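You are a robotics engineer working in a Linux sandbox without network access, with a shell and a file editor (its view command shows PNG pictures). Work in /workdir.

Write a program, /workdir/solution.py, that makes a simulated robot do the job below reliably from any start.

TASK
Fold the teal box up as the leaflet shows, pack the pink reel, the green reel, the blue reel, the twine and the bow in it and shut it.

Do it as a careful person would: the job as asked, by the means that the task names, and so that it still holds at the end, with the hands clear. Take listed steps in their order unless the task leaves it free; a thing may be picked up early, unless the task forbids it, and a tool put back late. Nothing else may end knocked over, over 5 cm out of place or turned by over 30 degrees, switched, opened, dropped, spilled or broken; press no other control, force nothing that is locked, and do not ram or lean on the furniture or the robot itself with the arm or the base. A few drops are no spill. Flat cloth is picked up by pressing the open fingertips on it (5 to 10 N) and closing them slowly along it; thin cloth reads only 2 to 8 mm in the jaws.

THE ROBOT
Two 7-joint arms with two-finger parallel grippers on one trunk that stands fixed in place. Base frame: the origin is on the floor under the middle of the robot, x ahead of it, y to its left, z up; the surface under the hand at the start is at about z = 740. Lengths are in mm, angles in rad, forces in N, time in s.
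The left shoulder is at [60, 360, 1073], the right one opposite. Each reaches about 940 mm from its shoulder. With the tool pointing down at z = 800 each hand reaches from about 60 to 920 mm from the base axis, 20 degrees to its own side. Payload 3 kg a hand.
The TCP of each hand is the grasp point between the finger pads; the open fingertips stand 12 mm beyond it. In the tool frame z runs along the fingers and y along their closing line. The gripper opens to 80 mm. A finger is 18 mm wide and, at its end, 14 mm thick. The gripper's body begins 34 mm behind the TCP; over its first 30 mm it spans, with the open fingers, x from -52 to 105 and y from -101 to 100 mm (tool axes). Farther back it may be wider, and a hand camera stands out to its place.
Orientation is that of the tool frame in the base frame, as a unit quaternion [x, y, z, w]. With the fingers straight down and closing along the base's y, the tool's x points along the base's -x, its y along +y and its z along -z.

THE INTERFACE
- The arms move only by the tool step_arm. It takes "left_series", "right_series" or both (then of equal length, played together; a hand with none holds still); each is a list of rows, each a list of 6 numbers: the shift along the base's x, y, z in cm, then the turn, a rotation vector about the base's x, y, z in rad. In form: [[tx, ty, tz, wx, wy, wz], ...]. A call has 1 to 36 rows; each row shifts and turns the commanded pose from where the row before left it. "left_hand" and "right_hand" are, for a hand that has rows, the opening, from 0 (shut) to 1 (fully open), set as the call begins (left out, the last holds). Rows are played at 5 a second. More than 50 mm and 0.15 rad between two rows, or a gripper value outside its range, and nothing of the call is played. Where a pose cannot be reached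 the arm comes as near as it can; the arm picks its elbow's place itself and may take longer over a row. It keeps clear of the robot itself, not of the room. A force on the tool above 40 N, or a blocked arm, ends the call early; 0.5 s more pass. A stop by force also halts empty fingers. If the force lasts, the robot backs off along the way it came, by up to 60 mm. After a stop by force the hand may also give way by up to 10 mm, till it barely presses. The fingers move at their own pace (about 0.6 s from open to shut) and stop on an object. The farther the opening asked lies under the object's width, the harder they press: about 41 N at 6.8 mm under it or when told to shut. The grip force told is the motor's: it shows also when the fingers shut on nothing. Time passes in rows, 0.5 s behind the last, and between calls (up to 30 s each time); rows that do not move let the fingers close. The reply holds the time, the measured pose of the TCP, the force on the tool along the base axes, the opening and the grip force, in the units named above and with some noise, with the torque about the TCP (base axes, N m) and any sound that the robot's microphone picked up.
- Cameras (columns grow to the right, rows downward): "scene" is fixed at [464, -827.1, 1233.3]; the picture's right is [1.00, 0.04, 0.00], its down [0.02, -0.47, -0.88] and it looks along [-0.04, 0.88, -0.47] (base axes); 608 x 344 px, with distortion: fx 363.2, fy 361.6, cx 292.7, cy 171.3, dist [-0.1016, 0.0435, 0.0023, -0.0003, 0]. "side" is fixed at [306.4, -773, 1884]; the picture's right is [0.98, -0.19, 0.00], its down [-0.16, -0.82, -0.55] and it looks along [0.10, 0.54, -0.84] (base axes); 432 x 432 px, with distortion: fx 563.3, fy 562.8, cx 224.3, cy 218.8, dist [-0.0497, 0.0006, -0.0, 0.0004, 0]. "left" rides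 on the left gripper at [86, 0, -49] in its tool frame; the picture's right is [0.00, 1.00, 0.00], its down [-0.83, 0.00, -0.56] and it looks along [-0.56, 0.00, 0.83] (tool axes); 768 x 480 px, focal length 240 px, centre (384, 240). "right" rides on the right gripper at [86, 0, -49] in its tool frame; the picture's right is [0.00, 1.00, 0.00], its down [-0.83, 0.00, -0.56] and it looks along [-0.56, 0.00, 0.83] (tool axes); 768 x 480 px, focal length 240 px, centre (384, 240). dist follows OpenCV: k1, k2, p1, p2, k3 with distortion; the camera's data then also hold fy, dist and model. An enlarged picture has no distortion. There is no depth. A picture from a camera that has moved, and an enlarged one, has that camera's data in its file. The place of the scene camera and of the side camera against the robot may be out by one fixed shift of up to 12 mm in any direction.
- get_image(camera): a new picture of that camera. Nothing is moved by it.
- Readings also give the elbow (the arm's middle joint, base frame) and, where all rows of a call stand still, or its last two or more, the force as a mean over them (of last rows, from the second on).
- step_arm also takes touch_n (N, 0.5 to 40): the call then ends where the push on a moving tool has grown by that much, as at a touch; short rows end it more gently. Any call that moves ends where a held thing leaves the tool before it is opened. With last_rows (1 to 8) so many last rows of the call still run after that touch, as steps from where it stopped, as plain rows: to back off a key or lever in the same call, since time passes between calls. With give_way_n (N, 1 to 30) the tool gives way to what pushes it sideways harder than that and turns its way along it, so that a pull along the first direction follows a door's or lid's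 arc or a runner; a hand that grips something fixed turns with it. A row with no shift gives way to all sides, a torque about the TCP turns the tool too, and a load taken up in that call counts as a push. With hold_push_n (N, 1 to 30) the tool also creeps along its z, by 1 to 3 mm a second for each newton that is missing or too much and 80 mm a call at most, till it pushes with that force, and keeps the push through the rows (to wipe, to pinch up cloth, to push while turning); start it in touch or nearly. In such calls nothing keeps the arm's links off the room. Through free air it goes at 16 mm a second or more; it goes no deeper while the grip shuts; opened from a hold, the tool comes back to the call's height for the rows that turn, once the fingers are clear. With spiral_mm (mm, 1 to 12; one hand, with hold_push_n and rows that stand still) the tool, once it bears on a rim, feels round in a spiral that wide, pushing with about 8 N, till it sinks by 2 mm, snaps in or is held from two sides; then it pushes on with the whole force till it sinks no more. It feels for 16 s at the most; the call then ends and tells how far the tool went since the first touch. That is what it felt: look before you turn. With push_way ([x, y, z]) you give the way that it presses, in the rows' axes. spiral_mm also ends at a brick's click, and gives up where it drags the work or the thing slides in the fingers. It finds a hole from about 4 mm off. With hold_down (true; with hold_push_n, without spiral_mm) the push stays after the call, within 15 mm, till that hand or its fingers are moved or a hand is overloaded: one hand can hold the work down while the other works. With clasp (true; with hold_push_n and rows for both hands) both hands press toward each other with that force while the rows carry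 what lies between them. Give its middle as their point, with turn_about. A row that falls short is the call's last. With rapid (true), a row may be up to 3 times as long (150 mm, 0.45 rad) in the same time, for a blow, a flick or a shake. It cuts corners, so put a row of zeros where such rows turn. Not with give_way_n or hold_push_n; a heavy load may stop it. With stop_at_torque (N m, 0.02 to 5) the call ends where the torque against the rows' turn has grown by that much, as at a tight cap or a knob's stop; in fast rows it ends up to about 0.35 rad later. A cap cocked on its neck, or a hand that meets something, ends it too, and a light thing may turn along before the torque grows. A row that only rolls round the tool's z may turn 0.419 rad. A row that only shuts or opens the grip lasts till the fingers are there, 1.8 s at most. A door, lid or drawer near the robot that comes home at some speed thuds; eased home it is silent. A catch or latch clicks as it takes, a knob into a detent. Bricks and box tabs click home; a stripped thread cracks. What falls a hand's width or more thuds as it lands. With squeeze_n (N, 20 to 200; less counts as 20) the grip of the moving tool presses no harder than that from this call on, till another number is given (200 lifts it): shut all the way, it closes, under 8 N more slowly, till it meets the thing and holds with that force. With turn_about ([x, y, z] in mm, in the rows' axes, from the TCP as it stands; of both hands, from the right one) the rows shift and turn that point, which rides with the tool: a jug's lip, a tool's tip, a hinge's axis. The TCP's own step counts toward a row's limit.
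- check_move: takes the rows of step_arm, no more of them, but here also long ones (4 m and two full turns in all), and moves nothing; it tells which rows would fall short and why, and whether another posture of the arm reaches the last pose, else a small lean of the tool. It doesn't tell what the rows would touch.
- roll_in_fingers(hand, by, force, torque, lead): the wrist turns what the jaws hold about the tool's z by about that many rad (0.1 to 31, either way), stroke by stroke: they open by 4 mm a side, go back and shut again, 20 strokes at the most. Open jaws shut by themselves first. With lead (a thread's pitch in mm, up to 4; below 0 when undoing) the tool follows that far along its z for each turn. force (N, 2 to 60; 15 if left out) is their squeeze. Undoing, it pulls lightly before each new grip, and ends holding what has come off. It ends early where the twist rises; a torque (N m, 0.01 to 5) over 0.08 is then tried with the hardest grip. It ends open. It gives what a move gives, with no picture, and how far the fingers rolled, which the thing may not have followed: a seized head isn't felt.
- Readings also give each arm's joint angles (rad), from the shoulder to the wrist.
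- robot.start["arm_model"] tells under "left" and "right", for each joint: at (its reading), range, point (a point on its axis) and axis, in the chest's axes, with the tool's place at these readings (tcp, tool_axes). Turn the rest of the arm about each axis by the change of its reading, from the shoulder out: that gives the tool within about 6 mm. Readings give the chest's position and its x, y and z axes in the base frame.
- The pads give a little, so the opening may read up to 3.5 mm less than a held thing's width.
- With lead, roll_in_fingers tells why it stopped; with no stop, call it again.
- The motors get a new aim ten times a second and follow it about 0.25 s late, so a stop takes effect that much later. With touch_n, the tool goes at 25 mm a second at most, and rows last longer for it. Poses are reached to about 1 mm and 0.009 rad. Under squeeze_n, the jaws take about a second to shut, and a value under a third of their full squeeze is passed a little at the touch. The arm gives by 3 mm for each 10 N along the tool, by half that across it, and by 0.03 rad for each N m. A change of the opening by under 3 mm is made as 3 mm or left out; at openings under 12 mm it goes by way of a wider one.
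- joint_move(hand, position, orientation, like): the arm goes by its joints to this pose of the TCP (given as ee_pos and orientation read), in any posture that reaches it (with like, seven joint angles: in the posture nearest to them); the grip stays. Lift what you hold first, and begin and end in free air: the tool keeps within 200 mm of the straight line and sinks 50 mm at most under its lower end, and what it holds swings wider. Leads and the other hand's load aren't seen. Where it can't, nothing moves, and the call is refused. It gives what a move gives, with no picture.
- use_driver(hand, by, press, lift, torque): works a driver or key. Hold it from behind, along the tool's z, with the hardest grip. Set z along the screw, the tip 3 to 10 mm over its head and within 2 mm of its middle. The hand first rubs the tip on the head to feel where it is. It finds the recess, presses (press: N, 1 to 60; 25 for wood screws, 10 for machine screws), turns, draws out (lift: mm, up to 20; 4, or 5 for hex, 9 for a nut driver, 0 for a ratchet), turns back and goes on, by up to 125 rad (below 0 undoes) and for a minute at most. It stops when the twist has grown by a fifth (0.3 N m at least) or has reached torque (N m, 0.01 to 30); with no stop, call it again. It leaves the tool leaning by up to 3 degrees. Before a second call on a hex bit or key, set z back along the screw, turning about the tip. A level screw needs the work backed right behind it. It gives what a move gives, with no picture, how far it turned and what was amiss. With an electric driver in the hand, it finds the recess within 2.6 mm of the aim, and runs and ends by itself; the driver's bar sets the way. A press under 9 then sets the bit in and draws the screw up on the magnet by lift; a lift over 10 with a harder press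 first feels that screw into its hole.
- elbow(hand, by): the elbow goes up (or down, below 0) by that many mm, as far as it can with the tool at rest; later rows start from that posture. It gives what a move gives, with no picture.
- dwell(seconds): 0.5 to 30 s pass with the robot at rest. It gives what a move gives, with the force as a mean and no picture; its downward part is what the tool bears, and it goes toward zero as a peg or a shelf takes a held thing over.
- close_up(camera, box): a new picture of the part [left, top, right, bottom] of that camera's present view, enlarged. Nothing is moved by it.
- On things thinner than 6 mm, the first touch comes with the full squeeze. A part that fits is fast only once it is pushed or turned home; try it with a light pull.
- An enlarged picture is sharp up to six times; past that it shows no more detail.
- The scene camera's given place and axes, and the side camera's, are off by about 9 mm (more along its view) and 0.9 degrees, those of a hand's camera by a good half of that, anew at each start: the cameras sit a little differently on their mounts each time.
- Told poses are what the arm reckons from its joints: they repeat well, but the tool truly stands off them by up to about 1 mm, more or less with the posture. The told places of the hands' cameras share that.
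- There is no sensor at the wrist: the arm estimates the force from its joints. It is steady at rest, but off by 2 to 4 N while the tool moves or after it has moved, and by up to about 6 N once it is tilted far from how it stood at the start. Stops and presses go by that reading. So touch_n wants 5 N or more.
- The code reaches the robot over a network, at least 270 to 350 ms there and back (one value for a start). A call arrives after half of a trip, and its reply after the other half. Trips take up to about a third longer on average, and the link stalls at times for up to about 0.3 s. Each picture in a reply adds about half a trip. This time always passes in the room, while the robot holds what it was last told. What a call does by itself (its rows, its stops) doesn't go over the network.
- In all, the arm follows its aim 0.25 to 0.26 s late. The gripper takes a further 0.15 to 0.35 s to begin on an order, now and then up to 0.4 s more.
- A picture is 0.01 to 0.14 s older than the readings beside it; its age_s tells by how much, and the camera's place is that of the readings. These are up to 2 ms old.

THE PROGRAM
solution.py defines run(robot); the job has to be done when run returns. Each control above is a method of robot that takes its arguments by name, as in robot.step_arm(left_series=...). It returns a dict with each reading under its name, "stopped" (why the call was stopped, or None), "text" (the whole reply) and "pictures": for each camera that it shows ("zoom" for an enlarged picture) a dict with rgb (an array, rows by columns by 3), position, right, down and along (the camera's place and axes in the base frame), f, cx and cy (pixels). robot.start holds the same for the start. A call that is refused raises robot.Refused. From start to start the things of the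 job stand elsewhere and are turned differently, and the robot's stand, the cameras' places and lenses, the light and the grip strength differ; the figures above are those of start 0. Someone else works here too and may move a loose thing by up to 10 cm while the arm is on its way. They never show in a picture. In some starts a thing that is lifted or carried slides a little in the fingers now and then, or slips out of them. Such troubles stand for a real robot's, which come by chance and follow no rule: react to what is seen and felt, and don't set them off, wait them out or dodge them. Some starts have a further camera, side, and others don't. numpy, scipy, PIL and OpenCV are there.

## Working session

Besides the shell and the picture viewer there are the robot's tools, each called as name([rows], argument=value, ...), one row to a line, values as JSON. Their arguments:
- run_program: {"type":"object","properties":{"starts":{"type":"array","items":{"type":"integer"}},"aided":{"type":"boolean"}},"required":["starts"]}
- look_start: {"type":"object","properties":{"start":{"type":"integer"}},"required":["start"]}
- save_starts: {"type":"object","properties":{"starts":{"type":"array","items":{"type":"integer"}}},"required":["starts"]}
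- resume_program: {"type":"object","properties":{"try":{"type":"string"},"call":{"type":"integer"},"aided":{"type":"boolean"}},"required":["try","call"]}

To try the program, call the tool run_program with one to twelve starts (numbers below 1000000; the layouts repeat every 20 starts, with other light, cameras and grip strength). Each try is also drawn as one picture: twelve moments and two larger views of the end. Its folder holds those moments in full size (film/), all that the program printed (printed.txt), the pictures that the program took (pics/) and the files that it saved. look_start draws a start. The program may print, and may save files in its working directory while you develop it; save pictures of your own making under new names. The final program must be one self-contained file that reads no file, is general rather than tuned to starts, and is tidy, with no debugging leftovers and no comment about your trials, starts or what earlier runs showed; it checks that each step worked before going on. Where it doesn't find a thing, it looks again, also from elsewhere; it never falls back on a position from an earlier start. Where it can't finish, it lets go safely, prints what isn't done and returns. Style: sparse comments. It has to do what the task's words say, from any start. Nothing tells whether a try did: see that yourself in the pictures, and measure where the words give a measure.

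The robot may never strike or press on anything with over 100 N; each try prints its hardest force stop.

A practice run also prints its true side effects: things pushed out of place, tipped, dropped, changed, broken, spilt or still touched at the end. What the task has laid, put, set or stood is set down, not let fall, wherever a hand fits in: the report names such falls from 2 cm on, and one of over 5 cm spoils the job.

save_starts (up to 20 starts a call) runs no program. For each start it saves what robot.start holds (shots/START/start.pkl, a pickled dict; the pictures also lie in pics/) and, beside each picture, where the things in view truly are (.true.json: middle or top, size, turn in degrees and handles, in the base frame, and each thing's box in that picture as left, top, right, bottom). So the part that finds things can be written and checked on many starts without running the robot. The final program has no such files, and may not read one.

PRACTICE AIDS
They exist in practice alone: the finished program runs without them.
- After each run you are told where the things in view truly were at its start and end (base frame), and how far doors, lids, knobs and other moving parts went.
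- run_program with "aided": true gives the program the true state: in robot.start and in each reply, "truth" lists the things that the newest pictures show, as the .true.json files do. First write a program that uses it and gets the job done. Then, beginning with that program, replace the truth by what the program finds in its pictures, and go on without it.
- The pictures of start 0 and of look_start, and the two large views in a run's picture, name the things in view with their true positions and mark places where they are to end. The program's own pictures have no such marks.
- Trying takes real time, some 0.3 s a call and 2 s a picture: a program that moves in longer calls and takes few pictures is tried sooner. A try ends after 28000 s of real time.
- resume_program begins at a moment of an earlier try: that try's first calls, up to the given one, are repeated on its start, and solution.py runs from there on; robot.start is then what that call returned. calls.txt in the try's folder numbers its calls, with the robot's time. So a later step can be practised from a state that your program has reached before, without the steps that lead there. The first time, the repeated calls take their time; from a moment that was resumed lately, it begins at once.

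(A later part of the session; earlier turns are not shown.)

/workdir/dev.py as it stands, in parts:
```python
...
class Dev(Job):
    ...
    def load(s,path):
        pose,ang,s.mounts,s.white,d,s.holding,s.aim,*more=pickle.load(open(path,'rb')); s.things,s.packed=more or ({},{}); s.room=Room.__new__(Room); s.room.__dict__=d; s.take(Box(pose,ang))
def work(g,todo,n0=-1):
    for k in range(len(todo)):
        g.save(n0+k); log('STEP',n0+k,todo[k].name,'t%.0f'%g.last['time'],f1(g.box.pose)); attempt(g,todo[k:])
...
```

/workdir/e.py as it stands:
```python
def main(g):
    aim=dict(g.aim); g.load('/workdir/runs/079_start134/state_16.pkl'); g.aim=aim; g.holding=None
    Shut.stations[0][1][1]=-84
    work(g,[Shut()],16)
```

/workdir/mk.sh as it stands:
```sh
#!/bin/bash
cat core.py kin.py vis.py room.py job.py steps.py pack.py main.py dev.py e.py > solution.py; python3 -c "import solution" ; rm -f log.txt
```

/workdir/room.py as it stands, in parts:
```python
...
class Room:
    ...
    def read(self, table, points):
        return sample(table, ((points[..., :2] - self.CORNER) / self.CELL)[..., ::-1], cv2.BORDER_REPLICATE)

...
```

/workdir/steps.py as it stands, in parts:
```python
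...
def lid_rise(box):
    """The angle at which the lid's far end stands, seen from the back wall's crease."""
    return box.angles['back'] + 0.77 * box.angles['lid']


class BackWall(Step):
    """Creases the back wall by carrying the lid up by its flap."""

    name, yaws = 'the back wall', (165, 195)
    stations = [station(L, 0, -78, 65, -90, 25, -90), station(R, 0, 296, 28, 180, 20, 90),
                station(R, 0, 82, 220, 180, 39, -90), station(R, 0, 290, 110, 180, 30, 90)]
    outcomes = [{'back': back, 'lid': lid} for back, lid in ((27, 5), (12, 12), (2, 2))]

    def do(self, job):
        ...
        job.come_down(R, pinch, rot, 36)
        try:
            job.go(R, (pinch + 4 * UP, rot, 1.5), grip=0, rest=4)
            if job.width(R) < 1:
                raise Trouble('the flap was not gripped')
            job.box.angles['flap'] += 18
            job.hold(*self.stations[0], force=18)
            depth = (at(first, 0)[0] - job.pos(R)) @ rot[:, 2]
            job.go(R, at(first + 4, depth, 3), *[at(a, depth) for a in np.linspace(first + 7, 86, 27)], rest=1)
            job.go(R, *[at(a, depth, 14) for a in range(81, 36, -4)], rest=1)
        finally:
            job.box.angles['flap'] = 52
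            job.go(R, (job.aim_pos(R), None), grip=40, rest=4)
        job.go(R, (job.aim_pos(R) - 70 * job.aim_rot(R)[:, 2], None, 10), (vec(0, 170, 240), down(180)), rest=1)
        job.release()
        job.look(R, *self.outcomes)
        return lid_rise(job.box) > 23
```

```bash
cd /workdir && cat pack.py dev.py lg.sh
```

```text
GRIP_HEIGHT, OPEN_WIDE, OPEN_INSIDE = 7.5 + TIP, 68, 51
SLOTS = np.array([(32, 48), (-32, 48), (52, -10), (-52, -10), (0, -40)], float)
AZIMUTHS = np.arange(-165, -14, 15.0)
TRAY_MIDDLE, TRAY_HALF = vec(0, 1.75), vec(85, 74.75)


def upright(hand, azimuth):
    """Fingers down, closing across that azimuth, with the camera on the hand's own side."""
    return down(azimuth if hand == L else azimuth + 180)


def dip(rot):
    """How much lower than the middle between the open fingertips their lowest corner is."""
    return abs(rot[2, :2]) @ (FINGER_HALF, OPEN_WIDE / 2 + FINGER)


def in_tray(points):
    """How far the points lie inside the tray's walls."""
    return (TRAY_HALF - abs(points[..., :2] - TRAY_MIDDLE)).min(-1)


def finger_room(spots, azimuth, gap, others):
    """How far the fingers round each spot stay from the other things and from the tray's walls."""
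    def corners(back):
        return spots[:, None, :2] + np.array([(x, s * (gap / 2 + y), 0) for x in (-9, 0, 9) for s in (1, -1)
                                              for y in (0, back)]) @ down(azimuth).T[:, :2]

    walls = in_tray(corners(2 * FINGER)) * np.sign(in_tray(spots))[:, None]
    return np.min([walls.min(1)] + [np.linalg.norm(corners(FINGER) - p[:2], axis=2).min(1) - THING_WIDTH / 2 for p in others], 0)


def choose_slot(packed):
    """A free place on the tray's floor, and the azimuth at which the fingers fit in beside the thing."""
    spots = np.stack(np.meshgrid(np.arange(-54, 55, 2.0), np.arange(-42, 51, 2.0)), -1).reshape(-1, 2)
    apart = np.min([np.full(len(spots), 12.0)] + [np.linalg.norm(spots - p[:2], axis=1) - THING_WIDTH for p in packed], 0)
    spare = np.minimum([3 * finger_room(spots, a, OPEN_INSIDE, packed) + 9 for a in AZIMUTHS], apart)
    off = (np.linalg.norm(spots[:, None] - SLOTS, axis=2) + 2 * np.arange(len(SLOTS))).min(1)
    row, column = np.unravel_index((3 * spare - off - 0.02 * abs(AZIMUTHS[:, None] + 85)).argmax(), spare.shape)
    if spare[row, column] < 0:
        raise Trouble('there is no room left in the box')
    return vec(*spots[column], CARD + GRIP_HEIGHT), AZIMUTHS[row]


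def hand_room(job, poses):
    """How far the hand stays from the tall things and the box at these poses."""
    corners = np.concatenate([p + HAND_CORNERS @ rot.T for p, rot in poses])
    body = np.array(HAND, float)
    centres = np.array([p + body[:, :3] @ rot.T for p, rot in poses])
    to_box = np.linalg.norm(centres[:, :, None] - outline_of(job.box), axis=3).min(2) - body[:, 3]
    return min(job.room.clearance(at_poses(job.box.pose[None], corners), 0)[0], to_box.min())


def route(job, hand, goal, rot, height):
    """Way points to over the goal that keep off the lid and the leaflet; `height` gives the TCP's for each place."""
    start, first = job.aim_pos(hand), job.aim_rot(hand)
    azimuths = [np.degrees(np.arctan2(-SIDE[hand] * r[1, 0], r[0, 0])) for r in (first, rot)]
    azimuths = (np.array(azimuths) + 90) % 360 - 90

    def through(via):
        corners = np.array([start, (start + goal) / 2 + via, goal])
        marks = np.r_[0, np.linalg.norm(np.diff(corners[:, :2], axis=0), axis=1).cumsum() + (0.1, 0.2)]
        way = []
        for share in np.linspace(0, 1, int(marks[2] / 24) + 3)[1:]:
            p = vec(*[np.interp(share * marks[2], marks, column) for column in corners.T])
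            way.append((vec(*p[:2], height(p)), job.reaching(hand, p, down(-SIDE[hand] * np.interp(share, (0, 1), azimuths)))))
        return min(hand_room(job, way), 20) - 0.03 * marks[2], way

    detours = [vec(x, y, 0) for x in (0, 70, 140, -70) for y in (0, -90)]
    return max(map(through, detours), key=lambda item: item[0])[1]


def look_inside(job, hand):
    """Notes which things lie on the tray's floor, and where."""
    job.transit(hand, [(vec(0, 12 * SIDE[hand], 160), upright(hand, -90))], 80)
    view = job.look(hand)
    for name in THINGS:
        for place in job.sightings(view, name, CARD, 0.33):
            if in_tray(job.in_frame(place)) > 7:
                job.packed[name], job.things[name] = job.in_frame(place), place


class Pack(Step):
    yaws = (165, 195)
    stations = [station(L, *slot, CARD + GRIP_HEIGHT, a) for slot, a in zip(SLOTS, (-90, -90, -15, -15, -90))]

    def __init__(self, thing):
        self.thing, self.name = thing, 'packing the ' + thing

    def do(self, job):
        job.release()
        if self.thing in job.packed:
            return True
        if self.thing not in job.things:
            self.search(job)
        if in_tray(job.in_frame(job.things[self.thing])) > 0:
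            job.stand_by(R, 330)
            look_inside(job, L)
            if self.thing not in job.packed:
                del job.things[self.thing]
            return self.thing in job.packed
        slot, azimuth = choose_slot(job.packed.values())
        hand, rot = self.choose_grip(job, slot, azimuth)
        y = job.in_frame(job.things[self.thing])[1]
        job.stand_by(other(hand), max(y, 0) + 330 if hand == L else min(y, -100) - 380)
        spot = self.approach(job, hand, rot)
        rot = job.reaching(hand, spot, rot)
        del job.things[self.thing]
        origin = self.pick_up(job, hand, spot, rot)
        try:
            self.carry(job, hand, slot, upright(hand, azimuth))
            job.check_unmoved(hand)
            self.set_down(job, hand, slot)
        except Trouble:
            self.put_back(job, hand, job.in_frame(origin), rot)
            raise
        look_inside(job, hand)
        return self.thing in job.packed

    def search(self, job):
        job.stand_by(R, 330)
        look_inside(job, L)
        for x, y, azimuth in ((450, 150, 180), (650, 200, 90), (420, 350, 90), (600, -20, 180)):
            if self.thing in job.things:
                return
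            job.transit(L, [(vec(*job.aim_pos(L)[:2], 280), None), (job.in_frame(vec(x, y, TABLE + 280)), job.axes.T @ down(azimuth))])
            job.note_things(job.view(L))
        for view in job.look_over():
            job.note_things(view)
        if self.thing not in job.things:
            raise Trouble('it was not found')

    def choose_grip(self, job, slot, azimuth):
        spot = vec(*job.in_frame(job.things[self.thing])[:2], 6 + GRIP_HEIGHT)
        others = [job.in_frame(p) for name, p in job.things.items() if name != self.thing]
        options = []
        for hand in (L, R):
            short = max(abs(job.beyond_reach(hand, spot)) - 60, abs(job.beyond_reach(hand, slot)) - 15, 0)
            for a in np.r_[AZIMUTHS, 0, 15]:
                rot = job.reaching(hand, spot, upright(hand, a))
                spare = min(hand_room(job, [(spot, rot)]), finger_room(spot[None], a, OPEN_WIDE, others)[0], 18)
                askew = abs(job.beyond_reach(hand, spot)) + 2 * dip(rot) + 0.02 * abs(a - azimuth)
                options.append((spare - 20 * short - askew + 10 * SIDE[hand], short, hand, a))
        _, short, hand, a = max(options)
        if short > 10:
            raise Trouble('it is out of reach')
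        return hand, upright(hand, a)

    def approach(self, job, hand, rot):
        """Looks at the thing from above and from aslant; gives the middle of its underside."""
        spot = job.in_frame(job.things[self.thing])
        vantage = job.within_reach(hand, vec(*(spot - 50 * rot[:, 0])[:2], 120), 775)
        job.travel({hand: [(vec(*job.aim_pos(hand)[:2], max(job.aim_pos(hand)[2], 160)), None)]}, {hand: OPEN_WIDE})
        job.transit(hand, route(job, hand, vantage, rot, lambda p: 120 if p[1] < 0 else 190) + [(vantage, rot)])
        views, expected = [job.view(hand)], job.things.pop(self.thing)
        job.note_things(views[0])
        if np.linalg.norm(job.things.get(self.thing, 0) - expected) > 25:
            raise Trouble('it was not where it had been seen')
        spot = job.in_frame(job.things[self.thing])
        job.travel({hand: [(vec(*spot[:2], 70), job.reaching(hand, spot, rot), 20)]})
        views.append(job.view(hand))
        pairs = [(np.linalg.norm(a - b), floor, a) for floor in range(0, 30, 2)
                 for a in job.sightings(views[0], self.thing, floor)[:1] for b in job.sightings(views[1], self.thing, floor)[:1]]
        apart, floor, place = min(pairs, key=lambda pair: pair[0], default=(np.inf, 0, 0))
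        if apart > 7:
            del job.things[self.thing]
            job.note_things(views[1])
            raise Trouble('it was not where it had been seen')
        return vec(*job.in_frame(place)[:2], floor)

    def pick_up(self, job, hand, spot, rot):
        """Feels for what the thing stands on and grips it; gives the TCP's place in the base frame."""
        grip = spot + THING_HEIGHT / 2 * UP - (GRIP_HEIGHT - THING_HEIGHT / 2) * rot[:, 2]
        job.travel({hand: [(grip + 29 * UP, rot, 10)]})
        if job.touch(hand, -UP, 27 - dip(rot), step=3) is not None:
            raise Trouble('the fingers came down on something')
        floor = job.touch(hand, -UP, 20, step=0.7)
        if floor is not None:
            grip[2] = floor[2] + max(GRIP_HEIGHT - TIP - dip(rot), 1.5)
        job.go(hand, (grip, rot, 4), rest=1)
        job.go(hand, (grip, rot), grip=0, rest=8, squeeze_n=20)
        if not self.held(job, hand):
            job.go(hand, (grip, rot), grip=OPEN_WIDE, rest=4)
            raise Trouble('it was not gripped')
        return job.origin + job.axes @ grip

    def held(self, job, hand):
        return 33 < job.width(hand) < 47.5

    def carry(self, job, hand, goal, rot):
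        def height(p):
            return GRIP_HEIGHT + np.interp(-in_tray(p), (55, 85), (65, 40))

        start = job.aim_pos(hand)
        way = [(vec(*start[:2], height(start)), None, 8)] + route(job, hand, goal, rot, height)
        if job.go(hand, *way, rest=2) or not self.held(job, hand):
            raise Trouble('it slipped out of the fingers')

    def set_down(self, job, hand, goal):
        """Lowers the thing till it is felt to stand, which is sooner if it has slid in the fingers."""
        job.travel({hand: [(vec(*goal[:2], job.aim_pos(hand)[2]), None, 5)]})
        if job.touch(hand, -UP, job.aim_pos(hand)[2] - goal[2] - 15, step=4) is not None:
            raise Trouble('something is in the way')
        job.touch(hand, -UP, 20, step=0.7)
        if not self.held(job, hand):
            raise Trouble('it slipped out of the fingers')
        self.leave(job, hand, OPEN_INSIDE)

    def put_back(self, job, hand, origin, rot):
        if self.held(job, hand):
            with suppress(Trouble):
                self.carry(job, hand, origin, rot)
            with suppress(Overload):
                job.touch(hand, -UP, job.aim_pos(hand)[2] - TIP, step=1.5)
            self.leave(job, hand, OPEN_WIDE)

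    def leave(self, job, hand, gap):
        job.go(hand, (job.aim_pos(hand), None), grip=gap, rest=5)
        job.go(hand, (job.aim_pos(hand) + 50 * UP, None, 6))
        job.rise(hand)


def on_lid(wall, lid, s, off):
    """The point `s` from the lid's crease and `off` outside the lid, for these angles of back wall and lid."""
    e = wall + lid
    return vec(0, 81.5 + 47.4 * cosd(wall) + s * cosd(e) + off * sind(e), 1.5 + 47.4 * sind(wall) + s * sind(e) - off * cosd(e))


class Shut(Step):
    """The right hand swings the lid over, with its rear finger backing the wall; the left one tucks the flap in."""

    name, yaws = 'shutting the lid', (165, 195)
    stations = [station(L, 0, -80.5, 68, -90, 35, -90), station(R, 0, 345, 58, 180, 30, 90), station(R, 0, 50, 45, 180, 30, 90)]
    outcomes = [{'back': 88, 'lid': 94, 'flap': 86, ('wing', 1): 91, ('wing', -1): 91},
                *[{'back': back, 'lid': lid, 'flap': 55}
                  for back, lid in ((88, 84), (85, 72), (70, 60), (50, 50), (45, 30), (45, 8), (27, 5))]]

    def push(self, e, off=0.0, step=6, slid=0.0):
        """The right hand's way point with its front finger on the lid, which stands at `e` degrees."""
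        rot = self.stations[1][2]
        lid = np.interp(e, (36, 100, 110, 180), (6, 12, 20, 90))
        if e < 150:
            s, edge = np.interp(e, (36, 102, 111, 117, 150), (140, 145, 145, 84, 85)), 40 + FINGER
        else:
            s, edge = np.interp(e, (150, 158, 161, 180), (72, 72, 71.5, 67.5)), 40
        return on_lid(e - lid, lid, s - slid, CARD / 2 + off) - rot @ vec(0, -edge, TIP), rot, step

    def tuck(self, e, way, r=32.0, off=0.0, step=2.5):
        """The left hand's way point on the flap, which points in the direction `way`."""
        rot = down(-90, 20, -90)
        along, face = vec(0, cosd(way), sind(way)), vec(0, sind(way), -cosd(way))
        return on_lid(90, e - 90, 152, 0) + r * along + (CARD / 2 + off) * face - rot @ vec(-7.5, 0, TIP - 1), rot, step

    def backing(self, lean, y, step=5):
        """The right hand's way point with its rear fingertip that far behind the upright wall."""
        rot = down(180, lean, 90)
        return vec(0, 83 + y, 37) - rot @ vec(0, 40, TIP), rot, step

    def swing(self, job):
        """Brings the lid to where its flap stands before the front wall; gives the box's place while it was held."""
        if job.box.angles['lid'] < 35:
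            lowest = np.clip(lid_rise(job.box) - 5, 22, 45)
            first, rot, _ = self.push(lowest)
            job.come_down(R, first + (0, 40, 0), rot, 80, 200)
            job.go(R, *[self.push(e) for e in np.linspace(lowest, 102, 25)])
            raised, lowered = [self.push(e) for e in range(105, 134, 3)], [self.push(e, -1, 4) for e in range(135, 160, 2)]
        else:  # a lid that has sprung open again would bend before its wall
            job.come_down(R, *self.backing(45, 150)[:2], 80, 200)
            raised, lowered = [self.backing(45, 3)], [self.backing(lean, 0, 4) for lean in range(42, 29, -3)]
        job.go(R, *raised, rest=1)
        job.holding, middle = None, job.origin
        job.go(L, (job.aim_pos(L) + 20 * UP, None, 8), (vec(0, -150, 95), self.tuck(0, 0)[1]), grip=30, rest=2)
        job.sync(L)
        job.go(R, *lowered, rest=1)
        return middle

    def is_shut(self, job):
        job.stand_by(R, 330)
        job.transit(L, [(vec(0, -130, 220), None), (job.within_reach(L, vec(60, -70, 220)), down(0))], 80)
        job.look(L, *self.outcomes)
        return job.box.angles['back'] + job.box.angles['lid'] > 175

    def do(self, job):
        if job.box.angles['back'] > 80 and self.is_shut(job):
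            return True
        job.hold(*self.stations[0], force=18)
        middle = self.swing(job)
        job.look(L, {'back': 90, 'lid': 67})
        slid = job.in_frame(middle)[1]  # once let go, the box yields to the lid's spring
        job.go(R, self.push(159, -1, 2, slid), rest=1)
        job.go(L, self.tuck(161, 212, off=16, step=10))
        job.go(L, *[self.tuck(161, way, off=(206 - way) * (1 / 15 + slid / 120)) for way in range(206, 265, 4)], rest=1)
        end, lean, _ = self.tuck(167.5, 263, 25, -4 - slid / 2)
        job.move({L: [(end, lean, np.linalg.norm(end - job.aim_pos(L)) / 6.9)],
                  R: [self.push(e, -1, 9, slid) for e in np.linspace(159, 167.5, 8)[1:]]}, rest=2)
        job.go(L, (job.aim_pos(L) + (0, -20, 2), None, 3), (vec(0, -130, 95), None))
        job.go(R, *[self.push(e, -3, 2, slid) for e in range(168, 181, 2)], rest=2)
        job.go(R, (job.aim_pos(R) + (0, 4, 0), None, 2), (job.aim_pos(R) + (0, 6, 25), None, 3), rest=4)
        job.rise(R, 190)
        return self.is_shut(job)


# ---- development helpers
import traceback, pickle
SHORT={'right side':('side',1),'left side':('side',-1),'right front ear':('front ear',1),'left front ear':('front ear',-1),'right back ear':('back ear',1),'left back ear':('back ear',-1),'front wall':'front','wall top':'top','inner wall':'inner','back wall':'back','lid':'lid','right lid wing':('wing',1),'left lid wing':('wing',-1),'lid flap':'flap'}
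def sn(k): return k if isinstance(k,str) else ''.join(w[0] for w in k[0].split())+('+' if k[1]>0 else '-')
LOG=open('log.txt','w')
def log(*a): print(*a,file=LOG,flush=True)
def f1(v): return str(np.round(v,1).tolist()).replace(' ','')
class Dev(Job):
    n=0; T=None; calls=0
    def __init__(s,robot):
        super().__init__(robot)
        class P:
            Refused=robot.Refused; start=robot.start
            def __getattr__(_,k): return getattr(robot,k)
            def joint_move(_,**k):
                try: return robot.joint_move(**k)
                except robot.Refused as e: log('  REFUSED',str(e)[:150]); raise
            def get_image(_,camera):
                s.shot=robot.get_image(camera=camera); return s.shot
        s.robot=P()
    def view(s,hand):
        v=super().view(hand); picture=s.shot['pictures'][hand]; s.T=s.shot.get('truth')
        parts = [finger_spheres(*s.measured(h), s.width(h)) for h in (L, R)]+[s.arms[other(hand)].spheres(s.joints(other(hand)))]
        sph=[np.concatenate(column) for column in zip(*parts)]
        pickle.dump((hand,{k:v for k,v in picture.items() if k!='rgb'},cv2.imencode('.png',picture['rgb'])[1],sph,s.T,s.box.pose.copy(),dict(s.box.angles),s.mounts[hand].copy(),s.white.get(hand)),open(f'v{s.n:03d}.pkl','wb')); s.n+=1
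        return v
    def find_box(s,*g):
        old=s.box.pose.copy(); r=super().find_box(*g); s.note(f"  find v{s.n-1} moved{f1(s.box.pose-old)}"); return r
    def note(s,o):
        for t in s.T or []:
            if t['name']=='teal box': o+=' err'+f1([*(s.axes.T@(s.origin-t['centre']))[:2],(s.box.pose[2]-t['yaw']+180)%360-180])
        for t in s.T or []:
            k=SHORT.get(t['name'][9:])
            if k and 'now' in t and max(abs(t['now']),abs(s.box.angles[k]))>1.5: o+=f" {sn(k)}={t['now']:.0f}/{s.box.angles[k]:.0f}"
        log(o)
    def look(s,hand,*g):
        old=s.box.pose.copy()
        try: return super().look(hand,*g)
        finally: s.note(f"  look v{s.n-1} {hand[0]} moved{f1(s.box.pose-old)}")
    def check_unmoved(s,hand):
        try: return super().check_unmoved(hand)
        finally: s.note(f"  look v{s.n-1} check")
    def move(s,ways,grip=None,rest=0,**o):
        why='EXC'
        try:
            why=super().move(ways,grip,rest,**o); return why
        finally:
            if why=='EXC': pickle.dump((ways,s.aim,s.origin,s.axes,{h:s.joints(h) for h in (L,R)},s.robot.start['arm_model'],s.robot.start['chest position']),open(f"exc_{s.last['time']:.0f}.pkl",'wb'))
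            ex=[l[:100] for l in s.last['text'].split('\n') if not l.startswith(('stops so far','time','left_','right_','chest','left joints','right joints','stopped'))]
            m=f"    t{s.last['time']:.0f} {traceback.extract_stack()[-3].name}"
            for h in (L,R):
                if h in ways or s.pos(h)[2]<100: m+=f" {h[0].upper() if h in ways else h[0]}{f1(s.pos(h))} e{f1(s.pos(h)-s.aim_pos(h))} F{f1(s.force(h))} g{s.width(h):.0f}"
            log(m,('touch' if why and 'as much as was asked' in why else (s.last['stopped'] or why or '')[:150]),*ex)
    def hop(s,hand,way,swivel):
        t=s.last['time']; s.nj=0
        try: super().hop(hand,way,swivel)
        finally: log(f"    t{s.last['time']:.0f} hop {hand[0]} {s.last['time']-t:.1f}s sw{s.arms[hand].swivel(s.joints(hand)):.0f} e{f1(s.pos(hand)-s.aim_pos(hand))} q{f1(s.joints(hand))}",s.last['stopped'] or '')
    chunk=0
    cam='scene'
    def peek(s):
        T=s.robot.get_image(camera=s.cam).get('truth') or []
        b=[t for t in T if t['name']=='teal box']
        log('    t%.0f peek'%s.last['time'],*[f"{sn(SHORT[t['name'][9:]])}={t['now']:.0f}" for t in sorted(T,key=lambda t:t['name']) if t['name'][9:] in s.show and 'now' in t],*[f"box{f1(s.in_frame(np.array(t['centre'])))} tilt{t.get('tilt')}" for t in b])
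    show=('back wall','lid','lid flap')
    def go(s,hand,*way,grip=None,**o):
        if not s.chunk or len(way)<4: return super().go(hand,*way,grip=grip,**o)
        for i in range(0,len(way),s.chunk):
            why=super().go(hand,*way[i:i+s.chunk],grip=grip,**o); s.peek()
        return why
    def slide(s,pose):
        log(' SLIDE',f1(s.box.pose),f1(pose)); super().slide(pose); log(' SLID',f1(s.box.pose))
    def recover(s,e,gs):
        log(f"! t{s.last['time']:.0f} {e} @"+'/'.join(f.name for f in traceback.extract_tb(e.__traceback__)[1:4])); super().recover(e,gs)
    def save(s,tag):
        pickle.dump((s.box.pose,s.box.angles,s.mounts,s.white,s.room and s.room.__dict__,s.holding,s.aim,s.things,s.packed),open(f'state_{tag}.pkl','wb'))
    def load(s,path):
        pose,ang,s.mounts,s.white,d,s.holding,s.aim,*more=pickle.load(open(path,'rb')); s.things,s.packed=more or ({},{}); s.room=Room.__new__(Room); s.room.__dict__=d; s.take(Box(pose,ang))
def work(g,todo,n0=-1):
    for k in range(len(todo)):
        g.save(n0+k); log('STEP',n0+k,todo[k].name,'t%.0f'%g.last['time'],f1(g.box.pose)); attempt(g,todo[k:])
def run(robot):
    g=Dev(robot)
    try: main(g); g.let_go(); print('DONE t%.0f'%g.last['time'])
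    except Trouble as e: log('! END',e); g.let_go(); print('TROUBLE',e,'t%.0f'%g.last['time'],traceback.format_exc().split('\n')[-8:-3:2])
#!/bin/bash
# lg.sh RUN : summary ; lg.sh RUN t0 t1 : detail
f=$(ls -d runs/$1*)/log.txt
if [ -z "$2" ]; then grep -v "^    t" $f | grep -v "^  look" | cut -c1-${W:-110}; else awk -v a=$2 -v b=$3 '/^    t/{t=substr($1,2)+0} t>=a&&t<=b' $f | cut -c3-${W:-190}; fi
```

```bash
cd /workdir && echo "def main(g): work(g,steps())" > e.py && ./mk.sh && cat fk.sh && time ./fk.sh 0 2>&1 | tail -30; nproc
```

```text
#!/bin/bash
python3 fake.py "$@" 2>&1 | cut -c1-220 > f.txt; grep -c " ok " f.txt; awk '/FAIL|^  |Error/{print;next} {if (substr($6,4)+0<4 || substr($7,4,4)+0<0.03) print}' f.txt
17
57/0 ok t1454 h221 slides7 gap10@front_wall:turn_down/release lim0.00@near front ear:slide/stand_by['r1'] q2 0.42@front wall:turn_down/release
65/0 ok t1317 h178 slides4 gap8@front_wall:turn_down/release lim0.00@far front ear:slide/look_over['r1'] q2 0.14@back wall:do/release
2
real	1m44.147s
user	2m52.491s
sys	0m20.210s
```

```bash
cd /workdir && ./lg.sh 079_start134 | head -60; grep -n "STEP 1[01] " runs/079_start134/log.txt; sed -n 408,416p runs/079_start134/calls.txt | cut -c1-120
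```

```text
STEP -1 finding the box t0 [0.0,0.0,0.0]
  find v1 moved[532.8,-229.8,142.6] err[2.9,3.1,-0.4]
STEP 0 the near side t93 [536.4,-229.0,142.7]
 SLIDE [536.4,-229.0,142.7] [492.0,-240.0,180.0]
  find v8 moved[-35.3,-8.3,30.3] err[0.2,0.5,0.1]
 SLID [500.7,-237.5,173.1]
STEP 1 the far side t215 [500.1,-236.3,172.6]
STEP 2 the near front ear t292 [498.7,-235.7,171.8]
STEP 3 the far front ear t346 [497.7,-236.7,172.0]
STEP 4 the front wall t376 [497.9,-236.5,172.1]
STEP 5 the far back ear t558 [498.4,-236.3,171.9]
STEP 6 the near back ear t610 [496.5,-236.7,172.0]
 SLIDE [496.5,-236.7,172.0] [548.0,-100.0,180.0]
  find v34 moved[49.1,132.1,7.9] err[-0.4,1.1,-0.1] be+=-35/-34 s+=89/88 fe+=90/94 top=82/80 be-=92/91
 SLID [547.4,-102.1,179.9]
STEP 7 the flap t722 [546.4,-101.1,179.7]
STEP 8 the far wing t789 [548.1,-101.4,180.0]
STEP 9 the near wing t863 [547.1,-101.6,179.3]
STEP 10 the back wall t933 [546.1,-99.7,180.4]
STEP 11 packing the pink reel t998 [542.6,-101.0,179.8]
STEP 12 packing the green reel t1061 [543.9,-100.3,179.8]
STEP 13 packing the blue reel t1119 [543.9,-100.4,179.8]
STEP 14 packing the twine t1178 [543.8,-100.6,179.8]
STEP 15 packing the bow t1236 [543.8,-100.6,179.8]
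STEP 16 shutting the lid t1294 [543.8,-100.7,179.8]
! t1346 the box is not where it was @do/look/look
  find v74 moved[7.9,93.1,0.9] err[0.0,0.5,0.1] flap=51/50 w+=94/93 lid=38/11 w-=95/96 be+=94/94 fe+=90/94 top
! t1434 a hand met more force than it should @do/swing/go
  find v78 moved[-4.6,-9.8,89.9] err[6.7,-4.9,89.3] flap=69/50 w+=94/93 lid=75/11 be+=94/94 fe+=90/94 w-=95/96
 SLIDE [545.1,-13.7,269.3] [548.0,-30.0,180.0]
! t1485 the box is not where it was @make_room/slide/slide
  find v81 moved[5.1,6.8,-89.5] err[-0.2,-0.1,-0.2] flap=69/50 w+=94/93 lid=75/19 be+=94/94 fe+=90/94 w-=95/95
! t1572 a hand met more force than it should @do/swing/go
  find v85 moved[-0.1,-1.5,-0.0] err[0.1,0.1,0.3] flap=61/50 w+=94/93 lid=75/27 be+=94/94 fe+=90/94 w-=95/93 t
! END a hand met more force than it should
308:STEP 10 the back wall t933 [546.1,-99.7,180.4]
329:STEP 11 packing the pink reel t998 [542.6,-101.0,179.8]
408 928.2 s step_arm
409 929.5 s step_arm
410 931.8 s step_arm
411 933.1 s dwell
412 933.5 s get_image
413 936.4 s step_arm
414 938.3 s joint_move
415 940.1 s joint_move
416 941.3 s step_arm
```

```bash
cd /workdir && wc -l f.txt && python3 - <<'E'
s=open('steps.py').read()
c=s[s.index('class BackWall'):].replace('class BackWall(Step)','class Half(Step)').replace('np.linspace(first + 7, 86, 27)','np.linspace(first + 7, 52, 15)').replace('range(81, 36, -4)','range(48, 20, -4)').replace('return lid_rise(job.box) > 23','return True')
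open('e.py','w').write(c+'''
def main(g):
    aim=dict(g.aim); g.load('/workdir/runs/079_start134/state_10.pkl'); g.aim=aim; g.holding=None
    work(g,[Half(),BackWall()],9)
''')
E
./mk.sh
```

```text
17 f.txt
```

resume_program(try="079_start134", call=412, aided=true)

```text
start 134: the program ran to its end; ended at 1054 s after 52 calls; force stops 0; side effects: none; picture: runs/084_start134/film.png
truly, at the start (base frame, mm): teal box middle [537.0, -229.0, 741.0], turned 143.0 degrees; pink reel middle [498.0, 235.0, 757.0], turned 119.0 degrees; teal box inside top [536.0, -230.0, 743.0], turned 143.0 degrees; green reel middle [500.0, 144.0, 757.0], turned 119.0 degrees; blue reel middle [425.0, 194.0, 757.0], turned 119.0 degrees; twine middle [426.0, 104.0, 757.0], turned 119.0 degrees; bow middle [351.0, 154.0, 757.0], turned 119.0 degrees; gift wrap work board middle [444.0, 159.0, 744.0], turned 119.0 degrees; teal box front wall middle [600.0, -145.0, 741.0], turned to -0.0 degrees (shut 90.0, open 0.0); teal box left side middle [625.0, -296.0, 741.0], turned to 0.0 degrees (shut 90.0, open 0.0); teal box left front ear middle [689.0, -210.0, 741.0], turned to -0.0 degrees (shut 90.0, open 0.0); teal box wall top middle [617.0, -124.0, 741.0], turned to -0.0 degrees (shut 90.0, open 0.0); teal box inner wall middle [633.0, -103.0, 741.0], turned to 0.0 degrees (shut 90.0, open 0.0); box leaflet middle [838.0, -81.0, 873.0], turned -75.0 degrees; teal box back wall middle [473.0, -313.0, 741.0], turned to -0.0 degrees (shut 90.0, open 0.0); teal box right side middle [449.0, -163.0, 741.0], turned to 0.0 degrees (shut 90.0, open 0.0)
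truly, at the end (base frame, mm): teal box middle [546.0, -94.0, 741.0], turned -179.0 degrees; pink reel middle [498.0, 235.0, 757.0], turned 119.0 degrees; teal box inside top [546.0, -96.0, 743.0], turned -179.0 degrees; green reel middle [500.0, 144.0, 757.0], turned 119.0 degrees; blue reel middle [425.0, 194.0, 757.0], turned 119.0 degrees; twine middle [426.0, 104.0, 757.0], turned 119.0 degrees; bow middle [351.0, 154.0, 757.0], turned 119.0 degrees; teal box wall top middle [545.0, -16.0, 789.0], turned to 82.7 degrees (shut 90.0, open 0.0); teal box inner wall middle [545.0, -19.0, 766.0], turned to 96.4 degrees (shut 90.0, open 0.0); teal box front wall middle [545.0, -12.0, 765.0], turned to 89.4 degrees (shut 90.0, open 0.0); teal box right front ear middle [487.0, -17.0, 766.0], turned to 89.6 degrees (shut 90.0, open 0.0); teal box left front ear middle [603.0, -15.0, 766.0], turned to 89.6 degrees (shut 90.0, open 0.0); teal box lid flap middle [551.0, -350.0, 863.0], turned to 50.4 degrees (shut 90.0, open 0.0); teal box right side middle [459.0, -96.0, 765.0], turned to 88.8 degrees (shut 90.0, open 0.0); teal box left side middle [633.0, -92.0, 765.0], turned to 88.9 degrees (shut 90.0, open 0.0); teal box right lid wing middle [469.0, -277.0, 821.0], turned to 93.8 degrees (shut 90.0, open 0.0)
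truly, parts that move: teal box front wall turns from 90 (shut) to 0 (open) degrees: -0 at the start, -0 to 90.8 on the way, 89.4 at the end; teal box left side turns from 90 (shut) to 0 (open) degrees: 0 at the start, 0 to 157.8 on the way, 88.9 at the end; teal box left front ear turns from 90 (shut) to 0 (open) degrees: -0 at the start, -64.9 to 169.4 on the way, 89.6 at the end; teal box wall top turns from 90 (shut) to 0 (open) degrees: -0 at the start, -0 to 98.3 on the way, 82.7 at the end; teal box inner wall turns from 90 (shut) to 0 (open) degrees: 0 at the start, -1.3 to 106.5 on the way, 96.4 at the end; teal box back wall turns from 90 (shut) to 0 (open) degrees: -0 at the start, -1.1 to -0 on the way, -0.1 at the end; teal box right side turns from 90 (shut) to 0 (open) degrees: 0 at the start, 0 to 158.7 on the way, 88.8 at the end; teal box right back ear turns from 90 (shut) to 0 (open) degrees: 0 at the start, -69.1 to 172 on the way, 93.4 at the end
DONE t1054
```

```bash
cd /workdir && cut -c1-230 runs/084_start134/log.txt; ls runs | tail -3
```

```text
STEP 9 the back wall t934 [546.1,-99.7,180.4]
    t938 hop l 4.9s sw35 e[0.2,-0.4,-0.5] q[-0.5,0.6,1.2,2.1,-0.8,1.0,-0.5] 
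    t940 transit L[0.2,-150.1,189.5] e[0.2,-0.1,-0.5] F[0.7,1.3,-0.8] g70 
    t945 hop r 5.8s sw36 e[0.3,-0.1,-0.3] q[-1.4,0.7,1.2,2.4,-0.5,0.7,-3.0] 
    t947 transit R[0.3,296.1,129.5] e[0.3,0.0,-0.5] F[-1.5,0.4,-2.9] g36 
  look v0 r moved[-3.8,11.4,0.1] err[0.7,-0.7,-0.5] flap=50/51 top=83/81 w-=95/96 w+=94/96 front=89/91 inner=96/97 fe-=90/91 fe+=90/94
    t952 sink R[0.2,296.1,27.8] e[0.2,0.0,-0.1] F[-0.1,2.8,-1.1] g36 
    t954 go R[-0.2,295.8,32.8] e[-0.2,-0.3,0.9] F[0.7,2.7,0.2] g2 
    t956 hop l 1.8s sw35 e[0.0,0.7,0.0] q[-0.4,0.8,1.0,2.2,-0.5,0.4,-0.7] 
    t957 transit L[-0.1,-77.6,130.0] e[-0.1,0.4,0.0] F[-0.2,-0.3,-0.2] g80 r[-0.1,296.0,32.8] e[-0.1,-0.1,0.9] F[-0.4,2.2,5.0] g2 
  look v1 l moved[0.5,-2.5,0.1] err[0.2,-1.2,-0.4] flap=69/69 top=83/81 inner=96/97 front=89/91 w+=94/95 fe+=90/94 w-=95/96 fe-=90/91
    t962 sink L[-0.0,-77.5,71.8] e[-0.0,0.5,-0.2] F[-0.8,-0.5,0.1] g80 r[0.9,293.5,32.8] e[-0.1,-0.1,0.9] F[-0.7,0.9,4.3] g2 
    t965 go L[-0.0,-78.6,64.9] e[0.0,0.0,0.0] F[-1.0,-0.1,-0.9] g80 r[1.2,293.6,32.9] e[0.2,0.0,1.0] F[0.0,2.2,-0.1] g2 touch
    t968 go L[-0.1,-78.3,64.8] e[-1.5,1.4,-0.1] F[1.1,-0.6,17.9] g80 r[1.2,293.7,33.1] e[0.2,0.1,1.2] F[-0.5,2.5,-0.7] g2 
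    t977 go l[-0.5,-78.0,64.8] e[-1.9,1.7,-0.1] F[0.5,-0.6,17.9] g80 R[-0.9,195.2,192.4] e[-0.9,0.1,1.8] F[-0.6,2.9,-2.7] g2 
    t981 go l[-0.5,-78.1,64.7] e[-1.9,1.6,-0.2] F[-1.4,1.0,16.8] g80 R[-0.8,267.1,117.8] e[-0.8,1.0,1.9] F[-0.1,5.8,0.6] g2 
    t984 go l[-0.5,-78.1,64.7] e[-1.9,1.6,-0.2] F[-1.3,0.7,17.0] g80 R[-0.5,267.4,118.0] e[-0.5,1.3,2.1] F[0.4,1.5,-0.8] g40 
    t987 go l[-0.5,-78.1,64.7] e[-1.9,1.6,-0.2] F[-0.9,1.3,16.8] g80 R[-1.3,169.9,241.8] e[-1.3,-0.1,1.8] F[0.0,1.9,-1.2] g40 
    t990 go L[1.5,-78.7,121.3] e[0.1,1.0,-8.7] F[-1.8,0.2,0.1] g80 
  look v2 r moved[-0.5,-2.0,0.3] err[1.7,0.8,-0.1] top=83/81 inner=96/97 front=89/89 fe+=90/94 fe-=90/91 s+=89/88 s-=89/87 be+=94/94 be-=92/92
STEP 10 the back wall t991 [542.3,-92.8,180.9]
    t994 hop l 2.6s sw33 e[-0.4,-0.6,0.0] q[-0.6,0.6,1.2,2.1,-0.7,0.9,-0.5] 
    t995 transit L[-0.4,-150.1,190.0] e[-0.4,-0.1,0.0] F[0.2,0.5,1.6] g80 
    t998 hop r 3.2s sw35 e[0.2,0.4,-0.6] q[-1.4,0.7,1.2,2.4,-0.7,0.7,-2.8] 
    t999 transit R[0.2,281.6,129.6] e[0.2,0.2,-0.4] F[0.0,3.3,-1.3] g36 
  look v3 r moved[0.4,1.6,0.0] err[1.3,-0.8,-0.1] flap=50/50 lid=3/4 w+=94/95 w-=95/96 top=83/81 front=89/91 inner=96/97 fe+=90/94 fe-=90/91
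    t1004 sink R[0.2,281.6,80.5] e[0.2,0.2,0.0] F[0.3,2.1,-1.2] g36 
    t1006 go R[0.3,281.6,84.7] e[0.3,0.2,0.2] F[1.0,1.7,-1.8] g3 
    t1008 hop l 1.8s sw35 e[-0.3,-0.1,0.0] q[-0.4,0.8,1.0,2.1,-0.6,0.4,-0.7] 
    t1009 transit L[-0.2,-78.1,130.1] e[-0.2,-0.1,0.1] F[-0.3,0.2,0.2] g80 r[0.3,281.5,84.7] e[0.3,0.1,0.2] F[1.0,1.1,-1.2] g3 
  look v4 l moved[2.5,-1.8,-0.4] err[-0.1,0.0,-0.5] flap=63/68 top=83/81 lid=4/4 inner=96/97 front=89/91 fe+=90/94 w+=94/95 w-=95/96 fe-=90/91
    t1013 sink L[0.6,-77.7,72.0] e[0.6,0.3,0.0] F[-0.3,0.1,0.9] g80 r[0.7,279.7,84.7] e[0.3,0.1,0.2] F[0.7,1.2,-0.4] g3 
    t1016 go L[-0.2,-77.9,65.7] e[0.0,0.0,0.0] F[1.0,0.4,0.7] g80 r[0.7,279.8,84.7] e[0.3,0.2,0.2] F[1.3,1.4,-0.1] g3 touch
    t1019 go L[-0.4,-77.8,65.3] e[-1.6,1.2,-0.4] F[-0.8,1.5,17.4] g80 r[0.9,279.8,84.8] e[0.5,0.2,0.3] F[1.3,1.4,0.0] g3 
    t1033 go l[-0.8,-78.6,64.6] e[-2.0,0.4,-1.1] F[-0.2,-0.8,17.4] g80 R[-0.3,74.7,224.7] e[-0.3,-0.2,-0.1] F[5.2,4.1,-2.6] g3 
    t1039 go l[-0.8,-78.2,64.8] e[-2.0,0.8,-0.9] F[0.4,-0.1,17.1] g80 R[-1.8,238.1,153.8] e[-1.8,0.2,0.3] F[-1.0,0.9,-2.3] g3 
    t1041 go l[-0.8,-78.2,64.8] e[-2.0,0.8,-0.9] F[0.3,-0.3,17.1] g80 R[-1.5,238.1,154.0] e[-1.5,0.2,0.5] F[-0.5,1.0,-2.8] g40 
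    t1044 go l[-0.8,-78.2,64.8] e[-2.0,0.8,-0.9] F[0.4,-1.2,17.5] g80 R[-1.5,169.6,240.7] e[-1.5,-0.4,0.7] F[-0.2,1.6,-2.2] g40 
    t1046 go L[1.7,-79.2,120.4] e[0.5,-0.1,-9.6] F[0.1,1.9,-1.4] g80 
  look v5 r moved[-0.1,-0.6,0.4] err[1.0,-0.4,-0.1] top=83/81 inner=96/97 front=89/90 fe+=90/94 fe-=90/91 flap=50/52 s+=89/88 s-=89/87 lid=4/3
    t1051 go R[-0.5,169.9,295.4] e[0.1,0.5,0.0] F[0.3,1.5,-3.3] g40 
    t1054 go L[0.5,-90.6,190.3] e[-0.3,-0.5,0.3] F[-0.6,0.1,0.6] g80 
082_start134
083_start134
084_start134
```

```bash
cd /workdir && echo "def main(g): work(g,steps())" > e.py && ./mk.sh
```

```text
(no output)
```

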